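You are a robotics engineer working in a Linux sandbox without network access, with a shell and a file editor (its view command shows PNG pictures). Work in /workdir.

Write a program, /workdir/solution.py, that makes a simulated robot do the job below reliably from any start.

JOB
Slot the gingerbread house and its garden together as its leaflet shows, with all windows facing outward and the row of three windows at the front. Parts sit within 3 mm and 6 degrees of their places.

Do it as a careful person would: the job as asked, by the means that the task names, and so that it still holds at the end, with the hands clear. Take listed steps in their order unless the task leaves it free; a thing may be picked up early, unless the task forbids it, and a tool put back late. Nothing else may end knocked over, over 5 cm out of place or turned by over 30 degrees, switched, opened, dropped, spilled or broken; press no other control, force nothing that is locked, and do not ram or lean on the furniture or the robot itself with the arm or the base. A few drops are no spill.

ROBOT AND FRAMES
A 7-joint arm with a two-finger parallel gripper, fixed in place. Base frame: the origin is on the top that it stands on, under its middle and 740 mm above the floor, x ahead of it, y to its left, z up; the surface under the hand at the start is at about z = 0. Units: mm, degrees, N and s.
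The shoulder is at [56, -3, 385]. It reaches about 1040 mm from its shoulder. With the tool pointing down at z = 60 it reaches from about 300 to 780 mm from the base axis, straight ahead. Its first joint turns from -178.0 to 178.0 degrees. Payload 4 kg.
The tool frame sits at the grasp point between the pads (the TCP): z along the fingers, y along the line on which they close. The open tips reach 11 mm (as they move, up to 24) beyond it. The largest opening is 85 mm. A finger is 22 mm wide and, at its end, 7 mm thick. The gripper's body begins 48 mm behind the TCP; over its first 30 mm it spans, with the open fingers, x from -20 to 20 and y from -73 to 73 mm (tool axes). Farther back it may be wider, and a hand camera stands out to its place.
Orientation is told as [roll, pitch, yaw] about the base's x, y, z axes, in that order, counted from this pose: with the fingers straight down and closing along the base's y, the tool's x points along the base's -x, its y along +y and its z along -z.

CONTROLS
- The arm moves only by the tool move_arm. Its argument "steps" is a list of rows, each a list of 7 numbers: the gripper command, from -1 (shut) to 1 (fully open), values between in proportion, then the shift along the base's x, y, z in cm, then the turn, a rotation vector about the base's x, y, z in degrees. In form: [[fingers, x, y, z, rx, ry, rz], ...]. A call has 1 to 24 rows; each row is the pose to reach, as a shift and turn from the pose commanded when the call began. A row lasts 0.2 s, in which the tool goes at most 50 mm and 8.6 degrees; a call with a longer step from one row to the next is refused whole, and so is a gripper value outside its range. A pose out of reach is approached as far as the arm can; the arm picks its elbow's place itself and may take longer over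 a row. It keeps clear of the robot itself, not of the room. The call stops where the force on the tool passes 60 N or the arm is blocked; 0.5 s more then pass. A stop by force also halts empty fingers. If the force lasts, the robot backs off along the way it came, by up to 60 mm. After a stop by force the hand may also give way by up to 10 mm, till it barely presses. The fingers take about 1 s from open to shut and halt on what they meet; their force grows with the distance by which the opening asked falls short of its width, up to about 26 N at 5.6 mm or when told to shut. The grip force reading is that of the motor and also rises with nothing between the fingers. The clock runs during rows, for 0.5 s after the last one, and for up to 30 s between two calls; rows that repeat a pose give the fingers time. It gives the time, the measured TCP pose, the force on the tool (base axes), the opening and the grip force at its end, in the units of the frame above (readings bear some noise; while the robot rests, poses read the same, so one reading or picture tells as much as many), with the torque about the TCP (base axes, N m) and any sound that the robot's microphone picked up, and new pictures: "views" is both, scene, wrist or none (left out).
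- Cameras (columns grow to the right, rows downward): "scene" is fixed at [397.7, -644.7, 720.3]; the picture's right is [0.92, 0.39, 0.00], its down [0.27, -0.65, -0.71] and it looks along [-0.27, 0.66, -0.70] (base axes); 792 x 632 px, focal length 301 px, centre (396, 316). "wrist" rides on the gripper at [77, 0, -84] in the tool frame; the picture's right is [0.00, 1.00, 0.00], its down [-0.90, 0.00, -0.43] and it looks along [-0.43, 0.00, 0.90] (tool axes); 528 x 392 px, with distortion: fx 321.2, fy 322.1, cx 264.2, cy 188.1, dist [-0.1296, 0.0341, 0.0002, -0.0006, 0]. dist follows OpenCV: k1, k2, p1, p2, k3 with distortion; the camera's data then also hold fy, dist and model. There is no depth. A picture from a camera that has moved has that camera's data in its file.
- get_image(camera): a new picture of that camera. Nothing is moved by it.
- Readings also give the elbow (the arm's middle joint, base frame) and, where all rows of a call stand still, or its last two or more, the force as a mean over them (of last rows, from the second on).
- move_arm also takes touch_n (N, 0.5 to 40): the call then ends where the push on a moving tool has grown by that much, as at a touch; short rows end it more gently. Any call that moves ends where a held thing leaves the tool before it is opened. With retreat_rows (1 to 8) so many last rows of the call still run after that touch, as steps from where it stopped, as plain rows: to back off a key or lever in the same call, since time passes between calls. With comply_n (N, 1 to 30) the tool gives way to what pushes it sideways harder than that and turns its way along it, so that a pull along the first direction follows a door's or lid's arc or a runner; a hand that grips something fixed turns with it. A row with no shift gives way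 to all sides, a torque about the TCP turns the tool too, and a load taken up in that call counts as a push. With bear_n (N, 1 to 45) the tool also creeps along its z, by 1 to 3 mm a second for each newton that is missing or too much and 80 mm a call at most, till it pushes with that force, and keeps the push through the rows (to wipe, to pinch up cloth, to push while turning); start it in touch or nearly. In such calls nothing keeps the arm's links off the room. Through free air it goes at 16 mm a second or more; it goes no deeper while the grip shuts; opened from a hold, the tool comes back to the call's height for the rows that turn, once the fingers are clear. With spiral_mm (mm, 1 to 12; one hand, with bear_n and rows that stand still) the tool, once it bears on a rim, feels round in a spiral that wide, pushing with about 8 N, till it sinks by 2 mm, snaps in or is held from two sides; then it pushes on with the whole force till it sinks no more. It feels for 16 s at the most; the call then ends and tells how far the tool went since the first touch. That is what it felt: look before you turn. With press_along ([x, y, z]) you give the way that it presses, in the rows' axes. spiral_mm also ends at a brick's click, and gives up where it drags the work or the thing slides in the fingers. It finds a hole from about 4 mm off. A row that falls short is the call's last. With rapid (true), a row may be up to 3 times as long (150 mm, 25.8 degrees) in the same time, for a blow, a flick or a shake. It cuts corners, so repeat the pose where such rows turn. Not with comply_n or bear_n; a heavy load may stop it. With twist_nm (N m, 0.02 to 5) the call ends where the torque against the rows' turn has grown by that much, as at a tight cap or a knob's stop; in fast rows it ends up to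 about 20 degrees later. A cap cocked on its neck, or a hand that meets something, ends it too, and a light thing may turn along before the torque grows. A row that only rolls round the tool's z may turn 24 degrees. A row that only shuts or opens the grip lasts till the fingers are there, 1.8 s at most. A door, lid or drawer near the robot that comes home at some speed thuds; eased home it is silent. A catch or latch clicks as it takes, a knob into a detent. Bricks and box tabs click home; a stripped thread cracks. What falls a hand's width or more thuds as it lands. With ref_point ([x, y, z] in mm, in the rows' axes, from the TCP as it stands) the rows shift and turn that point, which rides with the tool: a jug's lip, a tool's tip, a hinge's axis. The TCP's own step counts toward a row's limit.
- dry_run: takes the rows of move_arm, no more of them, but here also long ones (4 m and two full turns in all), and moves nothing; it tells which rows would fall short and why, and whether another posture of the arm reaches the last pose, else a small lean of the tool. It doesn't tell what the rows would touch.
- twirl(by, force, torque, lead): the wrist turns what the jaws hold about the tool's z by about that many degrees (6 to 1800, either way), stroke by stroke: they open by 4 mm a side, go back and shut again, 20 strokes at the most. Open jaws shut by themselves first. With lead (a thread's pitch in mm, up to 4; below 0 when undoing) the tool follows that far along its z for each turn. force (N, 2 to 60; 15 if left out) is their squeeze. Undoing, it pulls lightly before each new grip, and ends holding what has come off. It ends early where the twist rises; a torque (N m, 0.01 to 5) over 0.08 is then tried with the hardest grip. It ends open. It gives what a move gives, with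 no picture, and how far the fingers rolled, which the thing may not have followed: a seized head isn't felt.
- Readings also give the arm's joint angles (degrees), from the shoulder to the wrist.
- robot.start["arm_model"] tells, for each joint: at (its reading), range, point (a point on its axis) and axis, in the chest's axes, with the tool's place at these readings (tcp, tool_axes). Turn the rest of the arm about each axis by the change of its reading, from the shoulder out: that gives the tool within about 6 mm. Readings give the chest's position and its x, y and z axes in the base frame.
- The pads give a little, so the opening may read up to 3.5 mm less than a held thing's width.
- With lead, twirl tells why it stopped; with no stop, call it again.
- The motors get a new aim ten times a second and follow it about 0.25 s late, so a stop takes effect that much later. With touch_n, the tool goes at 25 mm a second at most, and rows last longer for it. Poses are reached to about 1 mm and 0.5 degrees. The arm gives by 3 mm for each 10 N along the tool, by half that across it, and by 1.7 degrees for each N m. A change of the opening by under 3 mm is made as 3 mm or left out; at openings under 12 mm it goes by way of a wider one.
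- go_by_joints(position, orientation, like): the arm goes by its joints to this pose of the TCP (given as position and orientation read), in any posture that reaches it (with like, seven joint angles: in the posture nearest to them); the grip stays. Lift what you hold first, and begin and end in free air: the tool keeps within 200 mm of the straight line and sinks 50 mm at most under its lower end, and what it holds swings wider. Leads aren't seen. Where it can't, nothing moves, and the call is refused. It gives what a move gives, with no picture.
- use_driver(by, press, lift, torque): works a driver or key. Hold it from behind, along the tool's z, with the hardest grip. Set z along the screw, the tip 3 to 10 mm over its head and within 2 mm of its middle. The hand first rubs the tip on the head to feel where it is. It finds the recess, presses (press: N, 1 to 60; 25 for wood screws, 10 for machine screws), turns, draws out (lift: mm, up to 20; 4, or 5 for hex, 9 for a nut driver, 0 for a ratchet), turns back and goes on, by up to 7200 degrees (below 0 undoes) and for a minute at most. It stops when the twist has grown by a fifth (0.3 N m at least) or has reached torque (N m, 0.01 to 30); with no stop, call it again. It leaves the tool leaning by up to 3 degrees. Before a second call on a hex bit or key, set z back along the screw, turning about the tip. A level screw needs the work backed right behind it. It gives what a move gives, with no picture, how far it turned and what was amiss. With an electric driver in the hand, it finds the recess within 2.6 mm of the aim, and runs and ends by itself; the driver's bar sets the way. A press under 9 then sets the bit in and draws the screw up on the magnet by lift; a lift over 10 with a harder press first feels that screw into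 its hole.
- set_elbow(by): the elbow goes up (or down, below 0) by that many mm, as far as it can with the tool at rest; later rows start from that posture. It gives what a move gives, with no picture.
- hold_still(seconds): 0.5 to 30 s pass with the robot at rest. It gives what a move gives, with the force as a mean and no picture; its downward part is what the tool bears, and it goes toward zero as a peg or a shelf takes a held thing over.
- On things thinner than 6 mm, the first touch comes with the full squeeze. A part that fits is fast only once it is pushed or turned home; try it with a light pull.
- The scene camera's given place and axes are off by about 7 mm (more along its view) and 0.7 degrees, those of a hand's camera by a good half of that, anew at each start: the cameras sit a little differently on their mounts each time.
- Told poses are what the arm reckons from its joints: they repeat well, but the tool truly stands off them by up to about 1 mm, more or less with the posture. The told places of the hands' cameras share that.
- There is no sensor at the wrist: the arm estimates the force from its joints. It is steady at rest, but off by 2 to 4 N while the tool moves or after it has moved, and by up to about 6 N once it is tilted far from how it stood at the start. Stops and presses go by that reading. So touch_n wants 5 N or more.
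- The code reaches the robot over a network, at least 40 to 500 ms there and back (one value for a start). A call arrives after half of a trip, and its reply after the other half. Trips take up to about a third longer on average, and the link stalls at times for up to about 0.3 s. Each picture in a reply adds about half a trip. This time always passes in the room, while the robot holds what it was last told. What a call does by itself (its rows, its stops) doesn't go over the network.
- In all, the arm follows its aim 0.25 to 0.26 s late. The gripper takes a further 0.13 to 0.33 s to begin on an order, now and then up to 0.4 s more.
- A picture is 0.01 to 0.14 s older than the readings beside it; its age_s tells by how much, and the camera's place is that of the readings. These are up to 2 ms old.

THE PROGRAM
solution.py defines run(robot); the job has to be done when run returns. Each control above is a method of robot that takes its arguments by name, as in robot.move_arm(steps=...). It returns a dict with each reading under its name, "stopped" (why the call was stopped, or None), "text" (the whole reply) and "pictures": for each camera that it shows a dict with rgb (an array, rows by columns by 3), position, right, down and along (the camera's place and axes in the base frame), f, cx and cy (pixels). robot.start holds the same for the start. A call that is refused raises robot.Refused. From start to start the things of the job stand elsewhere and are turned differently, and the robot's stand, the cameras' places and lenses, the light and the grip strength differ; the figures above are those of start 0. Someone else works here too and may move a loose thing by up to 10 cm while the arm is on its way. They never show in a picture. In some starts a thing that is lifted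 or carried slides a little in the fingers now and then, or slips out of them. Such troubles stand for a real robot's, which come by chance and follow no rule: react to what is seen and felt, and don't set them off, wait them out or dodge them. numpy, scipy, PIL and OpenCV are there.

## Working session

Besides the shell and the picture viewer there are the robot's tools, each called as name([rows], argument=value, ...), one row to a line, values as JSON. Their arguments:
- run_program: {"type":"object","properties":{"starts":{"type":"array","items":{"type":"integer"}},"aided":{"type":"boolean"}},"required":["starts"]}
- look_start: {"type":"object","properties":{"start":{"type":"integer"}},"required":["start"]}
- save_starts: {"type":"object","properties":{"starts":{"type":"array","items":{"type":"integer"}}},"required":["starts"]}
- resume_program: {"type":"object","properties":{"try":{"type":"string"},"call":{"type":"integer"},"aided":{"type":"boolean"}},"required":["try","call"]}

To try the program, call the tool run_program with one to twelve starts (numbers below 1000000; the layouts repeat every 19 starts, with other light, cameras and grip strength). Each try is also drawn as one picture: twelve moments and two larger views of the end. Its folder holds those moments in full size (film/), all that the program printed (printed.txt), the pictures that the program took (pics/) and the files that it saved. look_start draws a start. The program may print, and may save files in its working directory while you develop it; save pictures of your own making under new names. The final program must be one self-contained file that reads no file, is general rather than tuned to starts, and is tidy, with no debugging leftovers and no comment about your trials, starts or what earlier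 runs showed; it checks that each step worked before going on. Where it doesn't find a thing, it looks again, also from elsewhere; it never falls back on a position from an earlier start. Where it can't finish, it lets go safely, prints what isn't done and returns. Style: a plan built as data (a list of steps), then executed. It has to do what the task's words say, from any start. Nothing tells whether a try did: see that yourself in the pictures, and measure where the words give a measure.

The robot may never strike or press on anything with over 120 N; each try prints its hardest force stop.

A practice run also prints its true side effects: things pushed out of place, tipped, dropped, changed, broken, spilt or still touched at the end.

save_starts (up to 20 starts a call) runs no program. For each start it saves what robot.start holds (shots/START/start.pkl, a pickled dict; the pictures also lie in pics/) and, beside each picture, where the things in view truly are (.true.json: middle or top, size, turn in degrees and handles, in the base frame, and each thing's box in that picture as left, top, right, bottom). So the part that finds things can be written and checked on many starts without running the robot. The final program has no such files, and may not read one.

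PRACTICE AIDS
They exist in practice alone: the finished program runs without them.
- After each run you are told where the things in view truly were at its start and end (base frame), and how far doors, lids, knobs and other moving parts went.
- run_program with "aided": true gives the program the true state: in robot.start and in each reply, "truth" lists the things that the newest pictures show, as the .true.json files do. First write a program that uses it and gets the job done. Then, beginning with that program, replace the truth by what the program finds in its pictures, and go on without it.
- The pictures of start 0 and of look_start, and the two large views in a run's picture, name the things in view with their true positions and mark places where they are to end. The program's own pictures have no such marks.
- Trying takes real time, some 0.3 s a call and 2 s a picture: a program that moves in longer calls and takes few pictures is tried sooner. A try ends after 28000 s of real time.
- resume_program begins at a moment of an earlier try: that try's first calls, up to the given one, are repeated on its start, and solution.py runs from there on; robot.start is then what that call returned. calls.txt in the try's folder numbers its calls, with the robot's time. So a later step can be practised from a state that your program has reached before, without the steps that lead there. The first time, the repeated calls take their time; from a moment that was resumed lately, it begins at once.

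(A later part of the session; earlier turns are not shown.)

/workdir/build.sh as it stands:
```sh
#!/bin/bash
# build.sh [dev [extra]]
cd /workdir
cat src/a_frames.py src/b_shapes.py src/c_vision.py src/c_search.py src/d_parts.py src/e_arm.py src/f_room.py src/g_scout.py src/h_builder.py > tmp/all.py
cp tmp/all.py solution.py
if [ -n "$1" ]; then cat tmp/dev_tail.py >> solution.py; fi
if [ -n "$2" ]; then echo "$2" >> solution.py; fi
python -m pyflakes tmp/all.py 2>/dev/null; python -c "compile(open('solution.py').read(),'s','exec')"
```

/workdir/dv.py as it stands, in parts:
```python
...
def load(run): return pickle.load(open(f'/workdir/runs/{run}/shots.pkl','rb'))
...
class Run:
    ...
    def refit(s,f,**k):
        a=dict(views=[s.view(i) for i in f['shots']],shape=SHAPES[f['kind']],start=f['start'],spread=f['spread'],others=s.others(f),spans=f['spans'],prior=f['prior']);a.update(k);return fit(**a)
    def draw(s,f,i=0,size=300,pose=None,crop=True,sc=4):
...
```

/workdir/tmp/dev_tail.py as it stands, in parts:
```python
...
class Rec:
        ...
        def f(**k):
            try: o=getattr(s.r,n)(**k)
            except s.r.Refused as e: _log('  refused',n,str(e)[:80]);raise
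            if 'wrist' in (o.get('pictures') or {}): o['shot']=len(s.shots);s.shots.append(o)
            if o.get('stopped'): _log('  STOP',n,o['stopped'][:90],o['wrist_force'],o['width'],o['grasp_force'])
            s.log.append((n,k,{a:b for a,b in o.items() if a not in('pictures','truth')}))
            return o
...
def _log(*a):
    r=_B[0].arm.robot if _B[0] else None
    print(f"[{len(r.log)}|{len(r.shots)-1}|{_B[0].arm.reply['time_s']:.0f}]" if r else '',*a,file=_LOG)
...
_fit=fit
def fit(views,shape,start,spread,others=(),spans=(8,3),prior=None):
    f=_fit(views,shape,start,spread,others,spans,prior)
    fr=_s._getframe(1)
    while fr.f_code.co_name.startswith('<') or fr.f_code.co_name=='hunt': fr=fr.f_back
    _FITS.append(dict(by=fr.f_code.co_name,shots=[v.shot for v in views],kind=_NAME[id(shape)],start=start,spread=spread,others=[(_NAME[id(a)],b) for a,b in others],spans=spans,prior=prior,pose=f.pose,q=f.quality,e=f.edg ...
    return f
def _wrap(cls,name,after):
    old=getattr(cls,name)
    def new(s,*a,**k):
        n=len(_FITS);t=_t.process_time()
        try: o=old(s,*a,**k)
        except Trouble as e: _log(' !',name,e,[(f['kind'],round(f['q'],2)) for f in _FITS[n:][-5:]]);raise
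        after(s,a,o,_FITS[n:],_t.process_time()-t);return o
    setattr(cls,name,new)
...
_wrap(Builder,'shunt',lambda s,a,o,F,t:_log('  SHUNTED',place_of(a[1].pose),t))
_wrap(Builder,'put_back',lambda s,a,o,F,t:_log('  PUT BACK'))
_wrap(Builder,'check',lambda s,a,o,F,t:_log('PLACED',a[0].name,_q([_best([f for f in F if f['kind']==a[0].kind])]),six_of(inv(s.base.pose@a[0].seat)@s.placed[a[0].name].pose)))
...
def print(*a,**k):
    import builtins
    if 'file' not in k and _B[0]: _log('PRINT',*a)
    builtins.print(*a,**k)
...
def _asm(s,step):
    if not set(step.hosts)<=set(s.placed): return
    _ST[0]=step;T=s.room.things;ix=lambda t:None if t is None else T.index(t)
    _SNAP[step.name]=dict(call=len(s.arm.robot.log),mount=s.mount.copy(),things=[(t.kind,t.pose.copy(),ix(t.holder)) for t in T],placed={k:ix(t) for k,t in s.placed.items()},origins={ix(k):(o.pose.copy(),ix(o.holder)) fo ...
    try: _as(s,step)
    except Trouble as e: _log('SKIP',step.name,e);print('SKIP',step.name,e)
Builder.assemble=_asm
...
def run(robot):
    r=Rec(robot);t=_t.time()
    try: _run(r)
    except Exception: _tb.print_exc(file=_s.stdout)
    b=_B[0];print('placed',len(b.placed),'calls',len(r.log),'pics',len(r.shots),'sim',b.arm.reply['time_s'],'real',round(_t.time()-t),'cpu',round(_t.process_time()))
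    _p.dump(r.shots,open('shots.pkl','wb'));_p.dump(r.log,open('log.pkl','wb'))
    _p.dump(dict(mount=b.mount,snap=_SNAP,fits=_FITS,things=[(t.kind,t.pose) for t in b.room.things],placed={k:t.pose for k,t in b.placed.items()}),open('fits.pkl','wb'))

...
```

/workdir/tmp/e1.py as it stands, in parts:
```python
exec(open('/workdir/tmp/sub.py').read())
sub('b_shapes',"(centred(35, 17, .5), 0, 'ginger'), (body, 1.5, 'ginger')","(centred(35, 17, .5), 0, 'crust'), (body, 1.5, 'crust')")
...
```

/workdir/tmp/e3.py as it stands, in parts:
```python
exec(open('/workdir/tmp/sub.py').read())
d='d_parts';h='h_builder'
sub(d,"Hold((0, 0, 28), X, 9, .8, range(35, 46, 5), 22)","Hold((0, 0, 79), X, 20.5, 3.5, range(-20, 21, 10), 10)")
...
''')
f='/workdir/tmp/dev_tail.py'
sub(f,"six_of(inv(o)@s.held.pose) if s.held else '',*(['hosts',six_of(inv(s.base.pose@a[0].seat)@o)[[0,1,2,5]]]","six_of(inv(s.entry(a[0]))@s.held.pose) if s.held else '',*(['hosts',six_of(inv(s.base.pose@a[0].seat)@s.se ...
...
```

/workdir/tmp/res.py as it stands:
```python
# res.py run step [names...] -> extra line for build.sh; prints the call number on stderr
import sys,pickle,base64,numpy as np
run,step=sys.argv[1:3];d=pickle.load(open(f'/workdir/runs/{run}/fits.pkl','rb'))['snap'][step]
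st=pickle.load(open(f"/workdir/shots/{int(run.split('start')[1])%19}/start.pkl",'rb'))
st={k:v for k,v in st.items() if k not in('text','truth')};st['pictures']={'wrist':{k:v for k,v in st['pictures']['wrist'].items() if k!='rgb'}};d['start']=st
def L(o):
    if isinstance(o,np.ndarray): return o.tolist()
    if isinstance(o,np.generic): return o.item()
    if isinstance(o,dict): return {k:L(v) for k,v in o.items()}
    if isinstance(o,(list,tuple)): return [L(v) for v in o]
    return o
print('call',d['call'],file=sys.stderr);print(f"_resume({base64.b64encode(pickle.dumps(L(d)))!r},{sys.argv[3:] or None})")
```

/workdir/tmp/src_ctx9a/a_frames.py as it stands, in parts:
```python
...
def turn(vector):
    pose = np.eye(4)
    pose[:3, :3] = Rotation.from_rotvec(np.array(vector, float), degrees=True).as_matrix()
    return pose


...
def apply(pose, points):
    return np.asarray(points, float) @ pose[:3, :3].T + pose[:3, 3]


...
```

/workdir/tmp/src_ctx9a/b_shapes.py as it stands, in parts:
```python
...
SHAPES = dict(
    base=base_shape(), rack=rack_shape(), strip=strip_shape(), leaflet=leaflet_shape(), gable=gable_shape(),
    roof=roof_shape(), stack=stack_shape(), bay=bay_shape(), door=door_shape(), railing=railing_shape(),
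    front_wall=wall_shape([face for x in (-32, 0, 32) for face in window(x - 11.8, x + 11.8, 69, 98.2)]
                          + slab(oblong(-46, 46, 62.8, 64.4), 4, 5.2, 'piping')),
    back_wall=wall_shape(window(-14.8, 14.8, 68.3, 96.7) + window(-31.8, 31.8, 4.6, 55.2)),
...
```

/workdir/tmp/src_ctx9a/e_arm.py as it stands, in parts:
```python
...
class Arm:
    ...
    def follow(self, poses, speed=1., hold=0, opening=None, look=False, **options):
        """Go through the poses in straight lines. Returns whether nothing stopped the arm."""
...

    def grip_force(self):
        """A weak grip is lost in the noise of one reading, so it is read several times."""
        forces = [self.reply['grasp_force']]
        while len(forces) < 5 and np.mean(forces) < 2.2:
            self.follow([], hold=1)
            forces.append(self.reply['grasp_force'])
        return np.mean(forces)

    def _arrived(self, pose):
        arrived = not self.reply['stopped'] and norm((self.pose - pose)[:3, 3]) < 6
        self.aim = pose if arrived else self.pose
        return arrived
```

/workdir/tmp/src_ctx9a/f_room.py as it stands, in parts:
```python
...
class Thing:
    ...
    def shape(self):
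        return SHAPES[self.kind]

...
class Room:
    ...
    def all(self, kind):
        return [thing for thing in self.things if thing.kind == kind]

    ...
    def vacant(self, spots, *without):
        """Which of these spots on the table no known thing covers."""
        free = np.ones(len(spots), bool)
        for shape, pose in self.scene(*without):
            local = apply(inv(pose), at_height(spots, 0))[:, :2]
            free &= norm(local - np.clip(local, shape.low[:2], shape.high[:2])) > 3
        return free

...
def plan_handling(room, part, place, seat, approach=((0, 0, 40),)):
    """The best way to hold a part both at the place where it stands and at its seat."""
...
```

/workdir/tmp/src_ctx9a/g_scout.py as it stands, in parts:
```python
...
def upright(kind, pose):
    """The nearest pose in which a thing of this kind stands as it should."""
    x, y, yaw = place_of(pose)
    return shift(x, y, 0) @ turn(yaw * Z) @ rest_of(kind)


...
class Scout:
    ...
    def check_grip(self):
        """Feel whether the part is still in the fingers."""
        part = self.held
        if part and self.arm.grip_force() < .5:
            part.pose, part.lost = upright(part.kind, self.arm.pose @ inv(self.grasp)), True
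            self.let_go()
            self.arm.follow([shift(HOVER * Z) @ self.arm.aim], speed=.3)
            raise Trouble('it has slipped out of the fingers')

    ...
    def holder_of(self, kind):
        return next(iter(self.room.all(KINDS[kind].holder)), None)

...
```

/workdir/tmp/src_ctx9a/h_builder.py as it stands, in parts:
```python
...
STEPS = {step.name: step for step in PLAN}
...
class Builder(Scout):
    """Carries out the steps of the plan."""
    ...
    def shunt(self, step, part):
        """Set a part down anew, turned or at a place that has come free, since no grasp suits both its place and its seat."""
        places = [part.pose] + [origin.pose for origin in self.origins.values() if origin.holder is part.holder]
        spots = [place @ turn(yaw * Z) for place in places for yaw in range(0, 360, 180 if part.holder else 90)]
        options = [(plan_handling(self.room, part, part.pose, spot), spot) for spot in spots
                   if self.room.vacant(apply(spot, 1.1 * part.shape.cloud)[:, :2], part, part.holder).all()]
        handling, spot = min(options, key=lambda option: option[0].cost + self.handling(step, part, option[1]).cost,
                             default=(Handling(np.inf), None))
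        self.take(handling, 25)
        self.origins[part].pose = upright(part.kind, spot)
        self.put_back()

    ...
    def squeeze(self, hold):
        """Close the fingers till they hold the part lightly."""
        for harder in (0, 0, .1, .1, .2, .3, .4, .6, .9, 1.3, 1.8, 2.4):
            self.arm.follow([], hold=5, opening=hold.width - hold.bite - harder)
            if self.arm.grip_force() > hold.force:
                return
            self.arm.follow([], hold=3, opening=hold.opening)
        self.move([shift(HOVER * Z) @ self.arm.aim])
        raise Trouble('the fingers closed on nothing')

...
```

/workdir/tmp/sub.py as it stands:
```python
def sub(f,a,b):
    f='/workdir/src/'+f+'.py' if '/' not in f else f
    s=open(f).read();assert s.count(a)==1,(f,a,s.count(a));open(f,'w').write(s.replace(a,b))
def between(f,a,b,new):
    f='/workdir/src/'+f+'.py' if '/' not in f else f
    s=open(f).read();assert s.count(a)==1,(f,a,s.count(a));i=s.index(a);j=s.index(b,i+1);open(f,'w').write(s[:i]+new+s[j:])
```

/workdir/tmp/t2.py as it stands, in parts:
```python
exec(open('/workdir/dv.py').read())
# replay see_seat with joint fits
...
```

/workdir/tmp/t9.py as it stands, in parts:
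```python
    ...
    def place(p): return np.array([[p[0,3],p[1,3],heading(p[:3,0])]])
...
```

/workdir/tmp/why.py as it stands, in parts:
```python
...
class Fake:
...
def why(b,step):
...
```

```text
           ~~~^^^^^^^^^^
  File "solution.py", line 1548, in see_seat
    base = fit([view], self.base.shape, self.base.pose, (1.5, 1.5, .5, .15, .15, .4), self.room.scene(self.base, *hosts),
TypeError: fit() got an unexpected keyword argument 'riders'
placed 0 calls 97 pics 28 sim 247.0 real 389 cpu 41

start 47: the program ran to its end; ended at 209 s after 94 calls; force stops 0; side effects: gb bay is still touched; picture: runs/024_start47/film.png
truly, at the start (base frame, mm): gingerbread base middle [381.0, 266.0, 12.0], turned 90.0 degrees; gingerbread gable middle [282.0, -146.0, 95.0], turned 95.0 degrees; gingerbread gable middle [270.0, 10.0, 95.0], turned 95.0 degrees; gingerbread front wall middle [377.0, -140.0, 60.0], turned 95.0 degrees; gingerbread back wall middle [364.0, 19.0, 60.0], turned 95.0 degrees; gingerbread roof middle [357.0, 559.0, 14.0], turned 85.0 degrees; chimney stack middle [542.0, 375.0, 15.0], turned -96.0 degrees; wafer chimney pot middle [470.0, 483.0, 15.0], turned 75.0 degrees; biscuit railing middle [543.0, -147.0, 24.0], turned 95.0 degrees; gingerbread roof middle [209.0, 571.0, 14.0], turned 98.0 degrees; chimney stack middle [545.0, 254.0, 15.0], turned 55.0 degrees; wafer chimney pot middle [212.0, 396.0, 15.0], turned 44.0 degrees; biscuit railing middle [535.0, -48.0, 24.0], turned 95.0 degrees; iced biscuit door middle [527.0, 52.0, 39.0], turned 95.0 degrees; gingerbread bay window middle [442.0, 613.0, 28.0], turned -107.0 degrees; tree trunk biscuit middle [465.0, -108.0, 43.0], turned 95.0 degrees
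truly, at the end (base frame, mm): gingerbread base middle [381.0, 266.0, 12.0], turned 90.0 degrees; gingerbread gable middle [282.0, -146.0, 95.0], turned 95.0 degrees; gingerbread gable middle [270.0, 10.0, 95.0], turned 95.0 degrees; gingerbread front wall middle [377.0, -140.0, 60.0], turned 95.0 degrees; gingerbread back wall middle [364.0, 19.0, 60.0], turned 95.0 degrees; gingerbread roof middle [357.0, 559.0, 14.0], turned 85.0 degrees; chimney stack middle [542.0, 375.0, 15.0], turned -96.0 degrees; wafer chimney pot middle [470.0, 483.0, 15.0], turned 75.0 degrees; biscuit railing middle [543.0, -147.0, 24.0], turned 95.0 degrees; gingerbread roof middle [209.0, 571.0, 14.0], turned 98.0 degrees; chimney stack middle [545.0, 254.0, 15.0], turned 55.0 degrees; wafer chimney pot middle [212.0, 396.0, 15.0], turned 44.0 degrees; biscuit railing middle [535.0, -48.0, 24.0], turned 95.0 degrees; iced biscuit door middle [527.0, 52.0, 39.0], turned 95.0 degrees; gingerbread bay window middle [406.0, 244.0, 85.0], turned 90.0 degrees; tree trunk biscuit middle [465.0, -108.0, 43.0], turned 95.0 degrees
Traceback (most recent call last):
  File "solution.py", line 1737, in run
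    try: _run(r)
         ~~~~^^^
  File "solution.py", line 1658, in run
    builder.assemble(step)
    ~~~~~~~~~~~~~~~~^^^^^^
  File "solution.py", line 1731, in _asm
    try: _as(s,step)
         ~~~^^^^^^^^
  File "solution.py", line 1357, in assemble
    self.insert(step)
    ~~~~~~~~~~~^^^^^^
  File "solution.py", line 1571, in insert
    seat, pose = self.measure(step)
                 ~~~~~~~~~~~~^^^^^^
  File "solution.py", line 1565, in measure
    self.see_seat(step, view)
    ~~~~~~~~~~~~~^^^^^^^^^^^^
  File "solution.py", line 1697, in new
    try: o=old(s,*a,**k)
           ~~~^^^^^^^^^^
  File "solution.py", line 1548, in see_seat
    base = fit([view], self.base.shape, self.base.pose, (1.5, 1.5, .5, .15, .15, .4), self.room.scene(self.base, *hosts),
TypeError: fit() got an unexpected keyword argument 'riders'
placed 0 calls 93 pics 28 sim 208.7 real 352 cpu 43

start 48: the program ran to its end; ended at 220 s after 90 calls; force stops 0; side effects: gb bay is still touched; picture: runs/024_start48/film.png
truly, at the start (base frame, mm): gingerbread base middle [398.0, 271.0, 12.0], turned 98.0 degrees; gingerbread gable middle [257.0, -132.0, 95.0], turned 86.0 degrees; gingerbread gable middle [269.0, 23.0, 95.0], turned 86.0 degrees; gingerbread front wall middle [351.0, -141.0, 60.0], turned 86.0 degrees; gingerbread back wall middle [363.0, 18.0, 60.0], turned 86.0 degrees; gingerbread roof middle [480.0, 620.0, 14.0], turned -94.0 degrees; chimney stack middle [542.0, 471.0, 15.0], turned 65.0 degrees; wafer chimney pot middle [511.0, 737.0, 15.0], turned -79.0 degrees; biscuit railing middle [514.0, -174.0, 24.0], turned 86.0 degrees; gingerbread roof middle [241.0, 551.0, 14.0], turned 94.0 degrees; chimney stack middle [570.0, 683.0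, 15.0], turned -96.0 degrees; wafer chimney pot middle [558.0, 598.0, 15.0], turned -38.0 degrees; biscuit railing middle [522.0, -74.0, 24.0], turned 86.0 degrees; iced biscuit door middle [530.0, 25.0, 39.0], turned 86.0 degrees; gingerbread bay window middle [404.0, 500.0, 28.0], turned 114.0 degrees; tree trunk biscuit middle [443.0, -123.0, 43.0], turned 86.0 degrees
truly, at the end (base frame, mm): gingerbread base middle [398.0, 271.0, 12.0], turned 98.0 degrees; gingerbread gable middle [257.0, -132.0, 95.0], turned 86.0 degrees; gingerbread gable middle [269.0, 23.0, 95.0], turned 86.0 degrees; gingerbread front wall middle [351.0, -141.0, 60.0], turned 86.0 degrees; gingerbread back wall middle [363.0, 18.0, 60.0], turned 86.0 degrees; gingerbread roof middle [480.0, 620.0, 14.0], turned -94.0 degrees; chimney stack middle [542.0, 471.0, 15.0], turned 65.0 degrees; wafer chimney pot middle [511.0, 737.0, 15.0], turned -79.0 degrees; biscuit railing middle [514.0, -174.0, 24.0], turned 86.0 degrees; gingerbread roof middle [241.0, 551.0, 14.0], turned 94.0 degrees; chimney stack middle [570.0, 683.0, 15.0], turned -96.0 degrees; wafer chimney pot middle [558.0, 598.0, 15.0], turned -38.0 degrees; biscuit railing middle [522.0, -74.0, 24.0], turned 86.0 degrees; iced biscuit door middle [530.0, 25.0, 39.0], turned 86.0 degrees; gingerbread bay window middle [425.0, 254.0, 86.0], turned 98.0 degrees; tree trunk biscuit middle [443.0, -123.0, 43.0], turned 86.0 degrees
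Traceback (most recent call last):
  File "solution.py", line 1737, in run
    try: _run(r)
         ~~~~^^^
  File "solution.py", line 1658, in run
    builder.assemble(step)
    ~~~~~~~~~~~~~~~~^^^^^^
  File "solution.py", line 1731, in _asm
    try: _as(s,step)
         ~~~^^^^^^^^
  File "solution.py", line 1357, in assemble
    self.insert(step)
    ~~~~~~~~~~~^^^^^^
  File "solution.py", line 1571, in insert
    seat, pose = self.measure(step)
                 ~~~~~~~~~~~~^^^^^^
  File "solution.py", line 1565, in measure
    self.see_seat(step, view)
    ~~~~~~~~~~~~~^^^^^^^^^^^^
  File "solution.py", line 1697, in new
    try: o=old(s,*a,**k)
           ~~~^^^^^^^^^^
  File "solution.py", line 1548, in see_seat
    base = fit([view], self.base.shape, self.base.pose, (1.5, 1.5, .5, .15, .15, .4), self.room.scene(self.base, *hosts),
TypeError: fit() got an unexpected keyword argument 'riders'
placed 0 calls 89 pics 26 sim 219.9 real 359 cpu 43

start 49: the program ran to its end; ended at 226 s after 91 calls; force stops 0; side effects: gb bay is still touched; picture: runs/024_start49/film.png
truly, at the start (base frame, mm): gingerbread base middle [400.0, -132.0, 12.0], turned 52.0 degrees; gingerbread gable middle [-5.0, -341.0, 95.0], turned 42.0 degrees; gingerbread gable middle [111.0, -236.0, 95.0], turned 42.0 degrees; gingerbread front wall middle [58.0, -412.0, 60.0], turned 42.0 degrees; gingerbread back wall middle [176.0, -304.0, 60.0], turned 42.0 degrees; gingerbread roof middle [624.0, 15.0, 14.0], turned -35.0 degrees; chimney stack middle [783.0, 66.0, 15.0], turned 31.0 degrees; wafer chimney pot middle [591.0, 329.0, 15.0], turned -174.0 degrees; biscuit railing middle [154.0, -548.0, 24.0], turned 42.0 degrees; gingerbread roof middle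 [513.0, 127.0, 14.0], turned 55.0 degrees; chimney stack middle [621.0, -162.0, 15.0], turned -106.0 degrees; wafer chimney pot middle [572.0, -217.0, 15.0], turned 134.0 degrees; biscuit railing middle [228.0, -480.0, 24.0], turned 42.0 degrees; iced biscuit door middle [302.0, -413.0, 39.0], turned 42.0 degrees; gingerbread bay window middle [733.0, -49.0, 28.0], turned -143.0 degrees; tree trunk biscuit middle [137.0, -462.0, 43.0], turned 42.0 degrees
truly, at the end (base frame, mm): gingerbread base middle [400.0, -132.0, 12.0], turned 52.0 degrees; gingerbread gable middle [-5.0, -341.0, 95.0], turned 42.0 degrees; gingerbread gable middle [111.0, -236.0, 95.0], turned 42.0 degrees; gingerbread front wall middle [58.0, -412.0, 60.0], turned 42.0 degrees; gingerbread back wall middle [176.0, -304.0, 60.0], turned 42.0 degrees; gingerbread roof middle [624.0, 15.0, 14.0], turned -35.0 degrees; chimney stack middle [783.0, 66.0, 15.0], turned 31.0 degrees; wafer chimney pot middle [591.0, 329.0, 15.0], turned -174.0 degrees; biscuit railing middle [154.0, -548.0, 24.0], turned 42.0 degrees; gingerbread roof middle [513.0, 127.0, 14.0], turned 55.0 degrees; chimney stack middle [621.0, -162.0, 15.0], turned -106.0 degrees; wafer chimney pot middle [572.0, -217.0, 15.0], turned 134.0 degrees; biscuit railing middle [228.0, -480.0, 24.0], turned 42.0 degrees; iced biscuit door middle [302.0, -413.0, 39.0], turned 42.0 degrees; gingerbread bay window middle [407.0, -163.0, 85.0], turned 52.0 degrees; tree trunk biscuit middle [137.0, -462.0, 43.0], turned 42.0 degrees
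Traceback (most recent call last):
  File "solution.py", line 1737, in run
    try: _run(r)
         ~~~~^^^
  File "solution.py", line 1658, in run
    builder.assemble(step)
    ~~~~~~~~~~~~~~~~^^^^^^
  File "solution.py", line 1731, in _asm
    try: _as(s,step)
         ~~~^^^^^^^^
  File "solution.py", line 1357, in assemble
    self.insert(step)
    ~~~~~~~~~~~^^^^^^
  File "solution.py", line 1571, in insert
    seat, pose = self.measure(step)
                 ~~~~~~~~~~~~^^^^^^
  File "solution.py", line 1565, in measure
    self.see_seat(step, view)
    ~~~~~~~~~~~~~^^^^^^^^^^^^
  File "solution.py", line 1697, in new
    try: o=old(s,*a,**k)
           ~~~^^^^^^^^^^
  File "solution.py", line 1548, in see_seat
    base = fit([view], self.base.shape, self.base.pose, (1.5, 1.5, .5, .15, .15, .4), self.room.scene(self.base, *hosts),
TypeError: fit() got an unexpected keyword argument 'riders'
placed 0 calls 87 pics 25 sim 226.0 real 362 cpu 42

start 50: the program ran to its end; ended at 198 s after 94 calls; force stops 0; side effects: gb bay is still touched; picture: runs/024_start50/film.png
truly, at the start (base frame, mm): gingerbread base middle [393.0, 284.0, 12.0], turned 87.0 degrees; gingerbread gable middle [261.0, -113.0, 95.0], turned 86.0 degrees; gingerbread gable middle [271.0, 43.0, 95.0], turned 86.0 degrees; gingerbread front wall middle [355.0, -121.0, 60.0], turned 86.0 degrees; gingerbread back wall middle [366.0, 39.0, 60.0], turned 86.0 degrees; gingerbread roof middle [390.0, 477.0, 14.0], turned 0.0 degrees; chimney stack middle [385.0, 608.0, 15.0], turned -76.0 degrees; wafer chimney pot middle [437.0, 703.0, 15.0], turned 176.0 degrees; biscuit railing middle [519.0, -151.0, 24.0], turned 86.0 degrees; gingerbread roof middle [195.0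, 505.0, 14.0], turned -95.0 degrees; chimney stack middle [529.0, 586.0, 15.0], turned 62.0 degrees; wafer chimney pot middle [486.0, 665.0, 15.0], turned 43.0 degrees; biscuit railing middle [525.0, -51.0, 24.0], turned 86.0 degrees; iced biscuit door middle [532.0, 48.0, 39.0], turned 86.0 degrees; gingerbread bay window middle [311.0, 617.0, 28.0], turned -65.0 degrees; tree trunk biscuit middle [447.0, -102.0, 43.0], turned 86.0 degrees
truly, at the end (base frame, mm): gingerbread base middle [393.0, 284.0, 12.0], turned 87.0 degrees; gingerbread gable middle [261.0, -113.0, 95.0], turned 86.0 degrees; gingerbread gable middle [271.0, 43.0, 95.0], turned 86.0 degrees; gingerbread front wall middle [355.0, -121.0, 60.0], turned 86.0 degrees; gingerbread back wall middle [366.0, 39.0, 60.0], turned 86.0 degrees; gingerbread roof middle [390.0, 477.0, 14.0], turned 0.0 degrees; chimney stack middle [385.0, 608.0, 15.0], turned -76.0 degrees; biscuit railing middle [519.0, -151.0, 24.0], turned 86.0 degrees; gingerbread roof middle [195.0, 505.0, 14.0], turned -95.0 degrees; biscuit railing middle [525.0, -51.0, 24.0], turned 86.0 degrees; iced biscuit door middle [532.0, 48.0, 39.0], turned 86.0 degrees; gingerbread bay window middle [416.0, 261.0, 84.0], turned 87.0 degrees; tree trunk biscuit middle [447.0, -102.0, 43.0], turned 86.0 degrees; tree crown biscuit middle [454.0, 8.0, 34.0], turned 86.0 degrees; liquorice lamp post middle [229.0, 707.0, 55.0], turned 74.0 degrees; biscuit rack middle [395.0, -43.0, 8.0], turned 86.0 degrees
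Traceback (most recent call last):
  File "solution.py", line 1737, in run
    try: _run(r)
         ~~~~^^^
  File "solution.py", line 1658, in run
    builder.assemble(step)
    ~~~~~~~~~~~~~~~~^^^^^^
  File "solution.py", line 1731, in _asm
    try: _as(s,step)
         ~~~^^^^^^^^
  File "solution.py", line 1357, in assemble
    self.insert(step)
    ~~~~~~~~~~~^^^^^^
  File "solution.py", line 1571, in insert
    seat, pose = self.measure(step)
                 ~~~~~~~~~~~~^^^^^^
  File "solution.py", line 1565, in measure
    self.see_seat(step, view)
    ~~~~~~~~~~~~~^^^^^^^^^^^^
  File "solution.py", line 1697, in new
    try: o=old(s,*a,**k)
           ~~~^^^^^^^^^^
  File "solution.py", line 1548, in see_seat
    base = fit([view], self.base.shape, self.base.pose, (1.5, 1.5, .5, .15, .15, .4), self.room.scene(self.base, *hosts),
TypeError: fit() got an unexpected keyword argument 'riders'
placed 0 calls 92 pics 27 sim 197.8 real 283 cpu 41

start 51: the program ran to its end; ended at 225 s after 95 calls; force stops 0; side effects: gb bay is still touched; picture: runs/024_start51/film.png
truly, at the start (base frame, mm): gingerbread base middle [365.0, -127.0, 12.0], turned 37.0 degrees; gingerbread gable middle [-13.0, -335.0, 95.0], turned 40.0 degrees; gingerbread gable middle [106.0, -234.0, 95.0], turned 40.0 degrees; gingerbread front wall middle [47.0, -409.0, 60.0], turned 40.0 degrees; gingerbread back wall middle [169.0, -306.0, 60.0], turned 40.0 degrees; gingerbread roof middle [590.0, 6.0, 14.0], turned 73.0 degrees; chimney stack middle [798.0, 61.0, 15.0], turned 143.0 degrees; wafer chimney pot middle [573.0, 161.0, 15.0], turned -51.0 degrees; biscuit railing middle [138.0, -548.0, 24.0], turned 40.0 degrees; gingerbread roof middle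 [460.0, 141.0, 14.0], turned 45.0 degrees; chimney stack middle [556.0, -228.0, 15.0], turned 129.0 degrees; wafer chimney pot middle [616.0, 148.0, 15.0], turned -153.0 degrees; biscuit railing middle [214.0, -483.0, 24.0], turned 40.0 degrees; iced biscuit door middle [291.0, -418.0, 39.0], turned 40.0 degrees; gingerbread bay window middle [697.0, -53.0, 28.0], turned -60.0 degrees; tree trunk biscuit middle [124.0, -462.0, 43.0], turned 40.0 degrees
truly, at the end (base frame, mm): gingerbread base middle [365.0, -127.0, 12.0], turned 37.0 degrees; gingerbread gable middle [-13.0, -335.0, 95.0], turned 40.0 degrees; gingerbread gable middle [106.0, -234.0, 95.0], turned 40.0 degrees; gingerbread front wall middle [47.0, -409.0, 60.0], turned 40.0 degrees; gingerbread back wall middle [169.0, -306.0, 60.0], turned 40.0 degrees; gingerbread roof middle [590.0, 6.0, 14.0], turned 73.0 degrees; chimney stack middle [798.0, 61.0, 15.0], turned 143.0 degrees; wafer chimney pot middle [573.0, 161.0, 15.0], turned -51.0 degrees; biscuit railing middle [138.0, -548.0, 24.0], turned 40.0 degrees; gingerbread roof middle [460.0, 141.0, 14.0], turned 45.0 degrees; chimney stack middle [556.0, -228.0, 15.0], turned 129.0 degrees; wafer chimney pot middle [616.0, 148.0, 15.0], turned -153.0 degrees; biscuit railing middle [214.0, -483.0, 24.0], turned 40.0 degrees; iced biscuit door middle [291.0, -418.0, 39.0], turned 40.0 degrees; gingerbread bay window middle [364.0, -160.0, 85.0], turned 37.0 degrees; tree trunk biscuit middle [124.0, -462.0, 43.0], turned 40.0 degrees
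Traceback (most recent call last):
  File "solution.py", line 1737, in run
    try: _run(r)
         ~~~~^^^
  File "solution.py", line 1658, in run
    builder.assemble(step)
    ~~~~~~~~~~~~~~~~^^^^^^
  File "solution.py", line 1731, in _asm
    try: _as(s,step)
         ~~~^^^^^^^^
  File "solution.py", line 1357, in assemble
    self.insert(step)
    ~~~~~~~~~~~^^^^^^
  File "solution.py", line 1571, in insert
    seat, pose = self.measure(step)
                 ~~~~~~~~~~~~^^^^^^
  File "solution.py", line 1565, in measure
    self.see_seat(step, view)
    ~~~~~~~~~~~~~^^^^^^^^^^^^
  File "solution.py", line 1697, in new
    try: o=old(s,*a,**k)
           ~~~^^^^^^^^^^
  File "solution.py", line 1548, in see_seat
    base = fit([view], self.base.shape, self.base.pose, (1.5, 1.5, .5, .15, .15, .4), self.room.scene(self.base, *hosts),
TypeError: fit() got an unexpected keyword argument 'riders'
placed 0 calls 89 pics 27 sim 224.3 real 365 cpu 42
```

```bash
cd /workdir; python - <<'E'
exec(open('/workdir/tmp/sub.py').read())
sub('/workdir/tmp/dev_tail.py',"def fit(views,shape,start,spread,others=(),spans=(8,3),prior=None):\n    f=_fit(views,shape,start,spread,others,spans,prior)","def fit(views,shape,start,spread,others=(),spans=(8,3),prior=None,**kw):\n    f=_fit(views,shape,start,spread,others,spans,prior,**kw)")
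sub('/workdir/tmp/dev_tail.py',"others=[(_NAME[id(a)],b) for a,b in others],","others=[(_NAME[id(a)],b) for a,b in others],riders=[(_NAME[id(a)],b) for a,b in kw.get('riders',())],")
sub('/workdir/tmp/dev_tail.py',"    except Exception: _tb.print_exc(file=_s.stdout)","    except Exception: print(_tb.format_exc()[-300:])")
sub('/workdir/tmp/dev_tail.py',"    except Trouble as e: _log('SKIP',step.name,e);print('SKIP',step.name,e)","    except Missing: raise\n    except Trouble as e: print('SKIP',step.name,e)")
sub('/workdir/dv.py',"prior=f['prior']);a.update(k)","prior=f['prior'],riders=[(SHAPES[n],p) for n,p in f.get('riders',())]);a.update(k)")
E
for r in runs/024_*; do echo $r $(grep -c search $r/dev.txt) $(grep search $r/dev.txt | awk '$4+0<.58 && $3!="rack" && $3!="leaflet" {printf "%s %s; ", $3, substr($4,1,4)}') $(grep squeeze $r/dev.txt | cut -d']' -f2); done
./build.sh dev "$(python tmp/res.py 023_start37 'back roof' 'back roof' 'front roof' 'left stack' 'left pot')"
```

```text
runs/024_start40 24 squeeze 0.9 2.3 19.5 tilt 10 20
runs/024_start41 24 back_wall 0.50; squeeze 0.9 1.0 37.7 tilt 10 38
runs/024_start42 24 squeeze 0.9 1.9 19.5 tilt 10 20
runs/024_start43 24 pot 0.54; squeeze 0.9 1.6 19.5 tilt 10 20
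runs/024_start44 24 squeeze 0.9 1.9 19.5 tilt 20 20
runs/024_start45 29 base 0.17; base 0.10; base 0.04; base 0.56; squeeze 0.9 2.3 19.6 tilt -20 20
runs/024_start46 24 back_wall 0.53; pot 0.50; squeeze 0.9 1.4 37.5 tilt -9 38
runs/024_start47 24 back_wall 0.50; pot 0.49; squeeze 0.9 2.3 19.5 tilt -10 20
runs/024_start48 24 back_wall 0.50; squeeze 0.9 1.6 19.5 tilt 0 20
runs/024_start49 24 squeeze 0.9 1.5 19.8 tilt 10 20
runs/024_start50 24 pot 0.49; pot 0.46; squeeze 0.9 2.0 19.5 tilt 0 20
runs/024_start51 26 base 0.08; squeeze 0.9 2.2 19.5 tilt 10 20call 240
```

resume_program(try="023_start37", call=240, aided=true)

```text
start 37: the program ran to its end; ended at 794 s after 117 calls; force stops 0; side effects: none; picture: runs/025_start37/film.png
truly, at the start (base frame, mm): gingerbread base middle [191.0, 332.0, 12.0], turned 134.0 degrees; gingerbread gable middle [439.0, -85.0, 95.0], turned 143.0 degrees; gingerbread gable middle [315.0, 9.0, 95.0], turned 143.0 degrees; gingerbread front wall middle [498.0, -10.0, 60.0], turned 143.0 degrees; gingerbread back wall middle [371.0, 86.0, 60.0], turned 143.0 degrees; gingerbread roof middle [75.0, 591.0, 14.0], turned 139.0 degrees; chimney stack middle [322.0, 458.0, 15.0], turned -6.0 degrees; wafer chimney pot middle [-41.0, 639.0, 15.0], turned -2.0 degrees; biscuit railing middle [614.0, 109.0, 24.0], turned 143.0 degrees; gingerbread roof middle [-70.0, 443.0, 14.0], turned 143.0 degrees; chimney stack middle [171.0, 641.0, 15.0], turned 39.0 degrees; wafer chimney pot middle [-43.0, 539.0, 15.0], turned -59.0 degrees; biscuit railing middle [534.0, 170.0, 24.0], turned 143.0 degrees; iced biscuit door middle [454.0, 230.0, 39.0], turned 143.0 degrees; gingerbread bay window middle [-18.0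, 712.0, 28.0], turned 143.0 degrees; tree trunk biscuit middle [533.0, 77.0, 43.0], turned 143.0 degrees
truly, at the end (base frame, mm): gingerbread base middle [191.0, 332.0, 12.0], turned 134.0 degrees; gingerbread gable middle [197.0, 269.0, 102.0], turned -136.0 degrees; gingerbread gable middle [315.0, 10.0, 95.0], turned 143.0 degrees; gingerbread front wall middle [196.0, 339.0, 79.0], turned 134.0 degrees; gingerbread back wall middle [128.0, 273.0, 79.0], turned -48.0 degrees; gingerbread roof middle [125.0, 275.0, 154.0], turned -39.0 degrees; chimney stack middle [195.0, 272.0, 192.0], turned -46.0 degrees; wafer chimney pot middle [194.0, 273.0, 210.0], turned -20.0 degrees; biscuit railing middle [614.0, 109.0, 24.0], turned 143.0 degrees; gingerbread roof middle [-70.0, 443.0, 14.0], turned 143.0 degrees; chimney stack middle [171.0, 641.0, 15.0], turned 39.0 degrees; wafer chimney pot middle [-43.0, 539.0, 15.0], turned -59.0 degrees; biscuit railing middle [534.0, 170.0, 24.0], turned 143.0 degrees; iced biscuit door middle [187.0, 364.0, 46.0], turned 134.0 degrees; gingerbread bay window middle [224.0, 334.0, 40.0], turned 133.0 degrees; tree trunk biscuit middle [533.0, 77.0, 43.0], turned 143.0 degrees
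back roof: it doesn't sit in its place
back roof: the hand has no room to take it and put it in
back roof: the hand has no room to take it and put it in
back roof: the hand has no room to take it and put it in
back roof: the hand has no room to take it and put it in
SKIP back roof the back roof wouldn't go in
front roof: the hand has no room to take it and put it in
front roof: the hand has no room to take it and put it in
front roof: the hand has no room to take it and put it in
front roof: the hand has no room to take it and put it in
front roof: the hand has no room to take it and put it in
SKIP front roof the front roof wouldn't go in
placed 8 calls 116 pics 45 sim 794.1 real 273 cpu 27
```

```bash
cd /workdir; head -40 runs/025_start37/dev.txt | cut -c1-170; echo; awk '/choose right gable/,/PLACED right gable/' runs/023_start37/dev.txt | cut -c1-150 | head -20; ls runs/025_start37; head -3 runs/025_start37/calls.txt | cut -c1-200
```

```text
[0|-1|567]   PUT BACK
[0|-1|567] choose back roof [ 73.85 590.49 139.25] 0.1s
[3|0|572]   track roof0.83/328 [ 0.03  0.26  0.26 -0.2  -0.11 -0.03]
[3|0|572]   track pilla0.97/56 [ 0.29  0.05  0.11  0.13 -0.09  3.41]
[3|0|572]   track stack0.89/58 stack0.67/60 [ 0.2  -0.73 -0.14 -0.58  0.01  0.75]
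[3|0|572]   track pot0.92/17 [-0.35  0.23  0.01  0.17 -0.06 -1.3 ]
[3|0|572]   track pot0.85/25 [ 0.65  0.3  -0.06 -0.35 -0.08 -3.5 ]
[7|1|582]   track roof0.86/604 [ 0.08  0.54  0.59 -0.1  -0.01  0.02]
[8|2|584]   track roof0.75/549 [ 0.04 -0.2   0.41  0.07  0.06 -0.07]
[13|2|591]   squeeze 0.9 1.5 31.7 tilt 40 32
[14|3|593]   held roof0.72/547 [ 0.36 -1.52 -0.92 -0.26 -0.01 -0.04] F 1.3 h -202.5 Wz -0.9
[17|4|604]   held roof0.71/544 [ 0.4  -1.51 -0.96 -0.09  0.01 -0.08] F 1.6 h 44.0 Wz -0.5
[17|4|604]   seat base0.52/482 gable0.79/185 gable0.09/189 off [ 0.97 -6.21 44.17 -0.14 -0.1  -0.27] hosts [-0.2  -0.45  0.46 -0.08]
[18|5|606]   held roof0.67/545 [ 0.38 -1.52 -0.96 -0.13  0.01  0.  ] F 2.1 h 14.2 Wz 1.0 best 0.67 [ 0.36 -1.87 -1.11 -0.02 -0.01  0.02]
[18|5|606]   seat base0.37/524 gable0.87/233 gable0.03/229 off [-0.09  0.11 14.42 -0.29  0.27  0.24] hosts [-0.19 -0.39  0.5  -0.01]
[19|6|610]   held roof0.58/528 [ 0.51 -2.05 -1.05 -1.98 -0.83  0.62] F 1.4 h 7.2 Wz 2.0 best 0.63 [ 0.62 -2.55 -1.2  -2.15 -0.83  0.7 ]
[20|7|612]   held roof0.66/476 [ 0.63 -2.15 -1.04 -1.78 -0.82  0.53] F 1.9 h 0.3 Wz 1.6 best 0.67 [ 0.63 -2.52 -1.19 -1.83 -0.84  0.6 ]
[20|7|612]   ENTER True
[25|8|626]   seat base0.61/559 gable0.78/91 gable0.04/66 off  hosts [-0.38 -0.49 -0.3  -0.11]
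[28|9|632]   seat base0.57/576 gable0.82/91 gable0.03/88 off  hosts [-0.34 -0.45 -0.33 -0.07]
[30|9|639]   refused go_by_joints it found no way there; nothing moved
[33|10|647]   seat base0.71/570 gable0.91/84 gable0.17/131 off  hosts [-1.34 -0.29  0.38  0.1 ]
[36|11|655]   seat base0.70/522 gable0.83/128 gable0.28/139 off  hosts [-1.36 -0.29  0.23  0.1 ]
[36|11|655]   sits 4 views [  1.31 -10.15  -2.2    0.46  -0.87  10.09]
[36|11|655]  ! check it doesn't sit in its place [('roof', 0.45), ('roof', 0.32), ('roof', 0.21), ('roof', 0.37), ('roof', 0.24)]
[36|11|655] PRINT back roof: it doesn't sit in its place
[36|11|655]   PUT BACK
[36|11|655] choose back roof [133.44 281.49 -38.68] 0.0s
[39|12|664]   track roof0.85/271 [-1.5   1.05  2.07 -1.09 -0.11 -0.44]
[39|12|664]   track roof0.84/226 [ 0.58  0.39  0.   -0.29 -0.11 -0.01]
[39|12|664]   track pot0.88/22 [ 0.22 -0.01 -0.02  0.02 -0.09 -0.81]
[39|12|664]  ! shunt the hand has no room to take it and put it in []
[39|12|664] PRINT back roof: the hand has no room to take it and put it in
[39|12|664]   PUT BACK
[39|12|664] choose back roof [131.76 282.28 -39.1 ] 0.0s
[42|13|667]   track roof0.85/271 [-0.14  0.52 -0.03  0.02 -0.01  0.06]
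[42|13|667]   track roof0.87/221 [-0.09 -0.34 -0.02 -0.41 -0.02  0.06]
[42|13|667]   track pot0.82/22 [ 0.18 -0.14 -0.01  0.01 -0.04 -2.92]
[42|13|667]  ! shunt the hand has no room to take it and put it in []
[42|13|667] PRINT back roof: the hand has no room to take it and put it in

[152|55|361] choose right gable [315.65  10.25 -37.33] 0.0s
[155|56|368]   track gable0.90/206 [ 0.4  -0.06  0.63  0.27 -0.12  0.3 ]
[155|56|368]   track stack0.85/41 [-1.16  0.57 -0.01  0.16  0.02 -0.02]
[158|57|376]   track gable0.79/216 [-0.03  0.34  0.31 -0.24  0.14 -0.16]
[159|58|379]   track gable0.83/289 [-0.06  0.85  0.49  0.06  0.12  0.17]
[164|58|389]   squeeze 0.8 4.9 7.6 tilt 10 8
[165|59|391]   held gable0.94/218 [ 0.11  0.13 -0.1  -0.1   0.01  0.06] F 4.5 h 17.9 Wz -2.7
[169|60|401]   held gable0.91/208 [ 0.21  0.02 -0.02 -0.15 -0.08 -0.03] F 4.8 h 74.6 Wz 1.2
[169|60|401]   seat base0.89/299 off [-0.57  0.21 74.52  0.03  0.05  0.  ]
[170|61|404]   held gable0.86/207 [ 0.18  0.55 -0.04  0.01 -0.06  0.33] F 4.9 h 14.8 Wz 0.1
[170|61|404]   seat base0.73/312 off [-0.18  0.39 14.31  0.27  0.21  0.24]
[171|62|406]   held gable0.87/207 [ 0.19  0.31 -0.09 -0.07 -0.06  0.17] F 4.5 h 13.9 Wz 0.3
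[171|62|406]   seat base0.78/311 off [-0.42 -0.41 14.31  0.14  0.12  0.2 ]
[172|63|408]   held gable0.86/208 [ 0.17  0.33 -0.01 -0.05 -0.07  0.18] F 4.7 h 14.3 Wz -0.3
[172|63|408]   seat base0.71/316 off [ 0.11 -0.04 13.79  0.25  0.33  0.04]
[173|64|410]   held gable0.86/207 [ 0.17  0.57 -0.07  0.01 -0.06  0.36] F 4.6 h 7.4 Wz 0.2
[174|65|412]   held gable0.83/204 [ 0.35  0.8  -0.06  0.08 -0.13  0.5 ] F 4.6 h 0.2 Wz 1.1
[174|65|412]   ENTER True
[179|66|423]   seat base0.83/445 off 
[179|66|423]   sits 1 views [ 0.56 -0.46  0.55  0.03 -0.18 -0.09]
calls.txt
dev.txt
film
film.png
fits.pkl
log.pkl
pics
printed.txt
shots.pkl
solution.py
1 1.8 s move_arm
2 2.9 s move_arm
3 7.2 s go_by_joints
```

View /workdir/runs/025_start37/film.png

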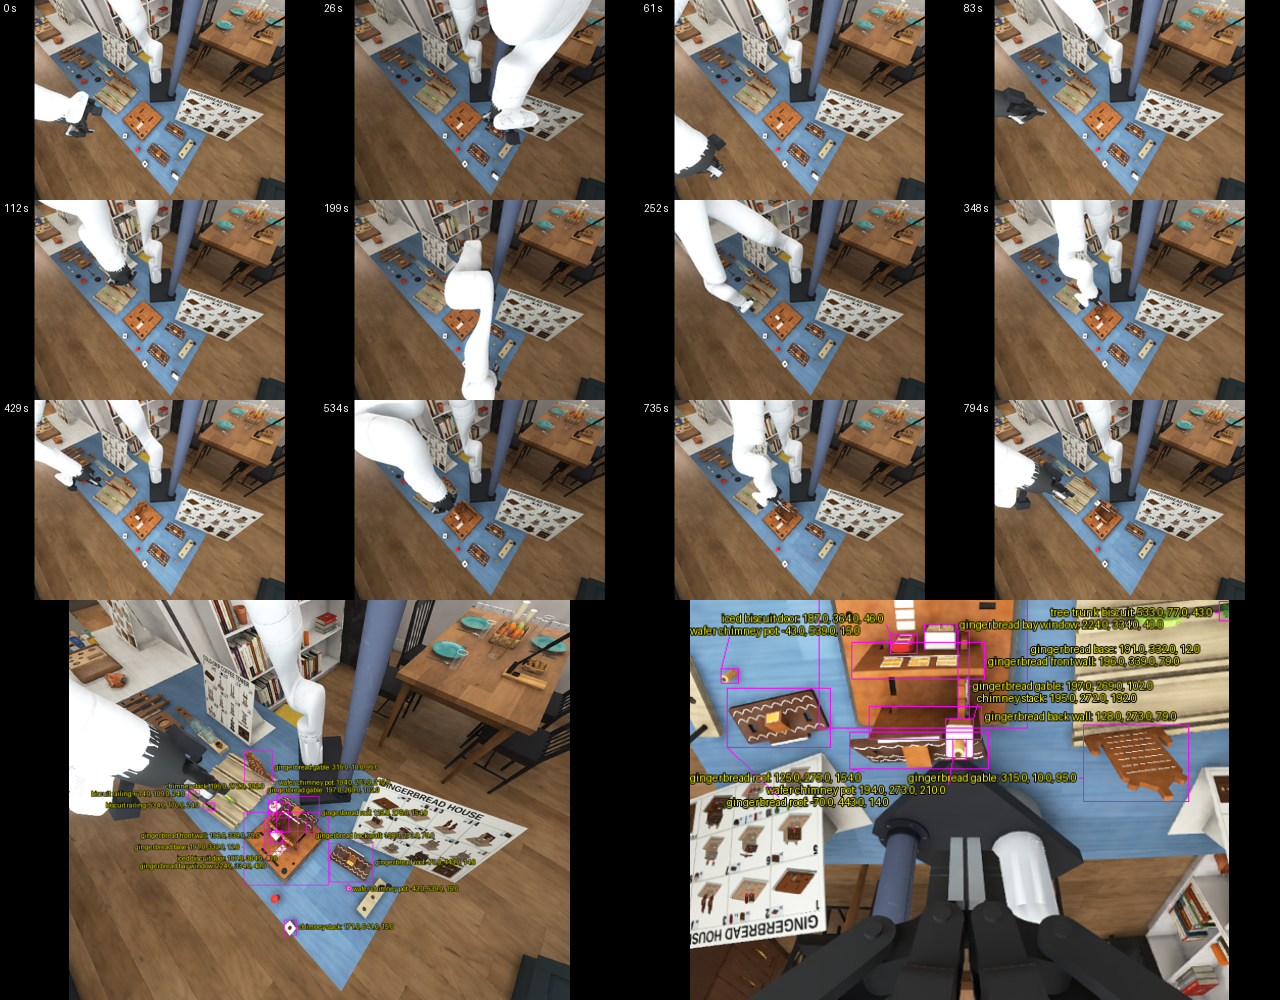

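```bash
cd /workdir; cat > tmp/e1.py <<'E'
exec(open('/workdir/tmp/sub.py').read())
between('e_arm',"    def grip_force(self):","    def _arrived",'''    def grips(self, least):
        """Whether the grip force is above this. Near it the noise of one reading is too great, so more are taken."""
        forces = [self.reply['grasp_force']]
        while len(forces) < 5 and abs(np.mean(forces) - least) < .8 / len(forces) ** .5:
            self.follow([], hold=1)
            forces.append(self.reply['grasp_force'])
        return np.mean(forces) > least

''')
sub('g_scout',"if part and self.arm.grip_force() < .5:","if part and not self.arm.grips(.5):")
sub('h_builder',"if self.arm.grip_force() > hold.force:","if self.arm.grips(hold.force):")
between('h_builder',"        places = [part.pose] + [origin.pose","        handling, spot = min(",'''        holder = self.holder_of(part.kind)
        places = [place.pose for place in (part, *self.origins.values()) if place.holder is holder]
        spots = [upright(part.kind, place) @ turn(yaw * Z) for place in places for yaw in range(0, 360, 180 if holder else 90)]
        options = [(plan_handling(self.room, part, part.pose, spot), spot) for spot in spots
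                   if self.room.vacant(apply(spot, 1.1 * part.shape.cloud)[:, :2], part, holder).all()]
''')
sub('h_builder',"self.origins[part].pose = upright(part.kind, spot)","self.origins[part].pose = spot")
sub('/workdir/tmp/dev_tail.py',"_wrap(Builder,'put_back',lambda s,a,o,F,t:_log('  PUT BACK'))","_wrap(Builder,'put_back',lambda s,a,o,F,t:F and _log('  PUT BACK'))")
E
python tmp/e1.py; cat tmp/why.py; python tmp/why.py 025_start37 'front roof' 2>&1 | tail -30 | cut -c1-200
```

```text
exec(open('/workdir/tmp/data.py').read())
class Fake:
    def __init__(s,st): s.start=st
def room_of(name):
    p=f'/workdir/tmp/room_{name}.pkl'
    st=pickle.load(open(f"shots/{int(name.split('start')[1])%19}/start.pkl",'rb'));b=Builder(Fake(st));b.room.floor=0
    if not os.path.exists(p):
        r=Run(name);n=[f for f in r.fits if f['by']=='calibrate'];V=[r.view(i) for i in sorted({f['shots'][0] for f in n})]
        b.base=Thing('base',r.things[0][1]);b.room.things.append(b.base)
        for kind in ['leaflet']*2+sorted(['rack','strip']+[s.kind for s in PLAN],key=lambda kind: -SHAPES[kind].radius - 1000 * (kind in SLOTS)):
            f=b.search(kind,V)[0]
            if f.quality>.3: b.room.things.append(Thing(kind,f.pose,b.holder_of(kind)))
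        pickle.dump([(t.kind,t.pose) for t in b.room.things],open(p,'wb'))
    b.room.things=[]
    for k,pose in pickle.load(open(p,'rb')): b.room.things.append(Thing(k,pose,b.holder_of(k)))
    b.base=b.room.things[0];return b
def why(b,step):
  for part in [p for p in b.room.all(step.kind) if p not in b.placed.values()]:
    kind=KINDS[part.kind];seat=b.entry(step);print(step.name,'from',place_of(part.pose),'to',place_of(seat))
    turns=[turn(yaw*Z) for yaw in np.arange(kind.likeness)*360/kind.likeness];heights=list(step.way)+[(0,0,step.marks[0]),(0,0,0)]
    for hold,side,tilt in product(kind.holds,(1,-1),range(-40,51,10)):
        if tilt not in hold.tilts: continue
        g=hold.grasp(side,tilt);o=hold.opening;out=[]
        for tools in ([shift(h*Z)@part.pose@g for h in(HOVER,30,0)],[seat@shift(h)@g for h in heights]):
            r=Route(b.room,part,g,o,tools);gp=b.room.gaps(tools+[shift(h*Z)@tools[0] for h in(30,60,100,150)],o,12,part)
            out.append(f"{b.room.linkage.posture(tools[-1]).round().astype(int)} s{r.strain:.1f} gap{gp.min():.1f}@{gp.argmin()}")
        print(side,tilt,' | '.join(out))
if __name__=='__main__':
  for name,sn in zip(sys.argv[1::2],sys.argv[2::2]):
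    b=room_of(name)
    for step in PLAN:
        if step.name==sn: why(b,step);break
        p=b.choose(step);p.pose=b.seat(step);p.holder=b.base;b.placed[step.name]=p
Traceback (most recent call last):
  File "/workdir/tmp/why.py", line 30, in <module>
    b=room_of(name)
  File "/workdir/tmp/why.py", line 11, in room_of
    f=b.search(kind,V)[0]
      ~~~~~~~~^^^^^^^^
  File "/workdir/tmp/all_dv.py", line 1266, in search
    poses = finder.best(views, np.concatenate([finder.guesses(view, allowed) for view in views]), 12 if KINDS[kind].holds else 4)
                               ~~~~~~~~~~~~~~^^^^^^^^^^^^^^^^^^^^^^^^^^^^^^^^^^^^^^^^^^^^^^^^^^^
ValueError: need at least one array to concatenate
```

```bash
cd /workdir; cat > tmp/t1.py <<'E'
__name__='x';exec(open('/workdir/tmp/why.py').read())
R=Run('025_start37');sn=R.snap['front roof'];b=Builder(Fake(pickle.load(open('shots/18/start.pkl','rb'))));b.room.floor=0
T=b.room.things=[Thing(k,p) for k,p,h in sn['things']];b.base=T[0]
for t,(k,p,h) in zip(T,sn['things']): t.holder=None if h is None else T[h]
b.placed={k:T[i] for k,i in sn['placed'].items()}
other=[t for t in b.room.all('roof') if t.holder is None][0];b.placed['x']=other
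why(b,STEPS['back roof'])
E
python tmp/t1.py | cut -c1-160
```

```text
Traceback (most recent call last):
  File "/workdir/tmp/t1.py", line 1, in <module>
    __name__='x';exec(open('/workdir/tmp/why.py').read())
                 ~~~~^^^^^^^^^^^^^^^^^^^^^^^^^^^^^^^^^^^^
  File "<string>", line 1, in <module>
  File "<string>", line 1, in <module>
  File "<string>", line 5, in <module>
  File "/workdir/tmp/all_dv.py", line 952, in <module>
    @dataclass(eq=False)
     ~~~~~~~~~^^^^^^^^^^
AttributeError: 'NoneType' object has no attribute '__dict__'. Did you mean: '__dir__'?
```

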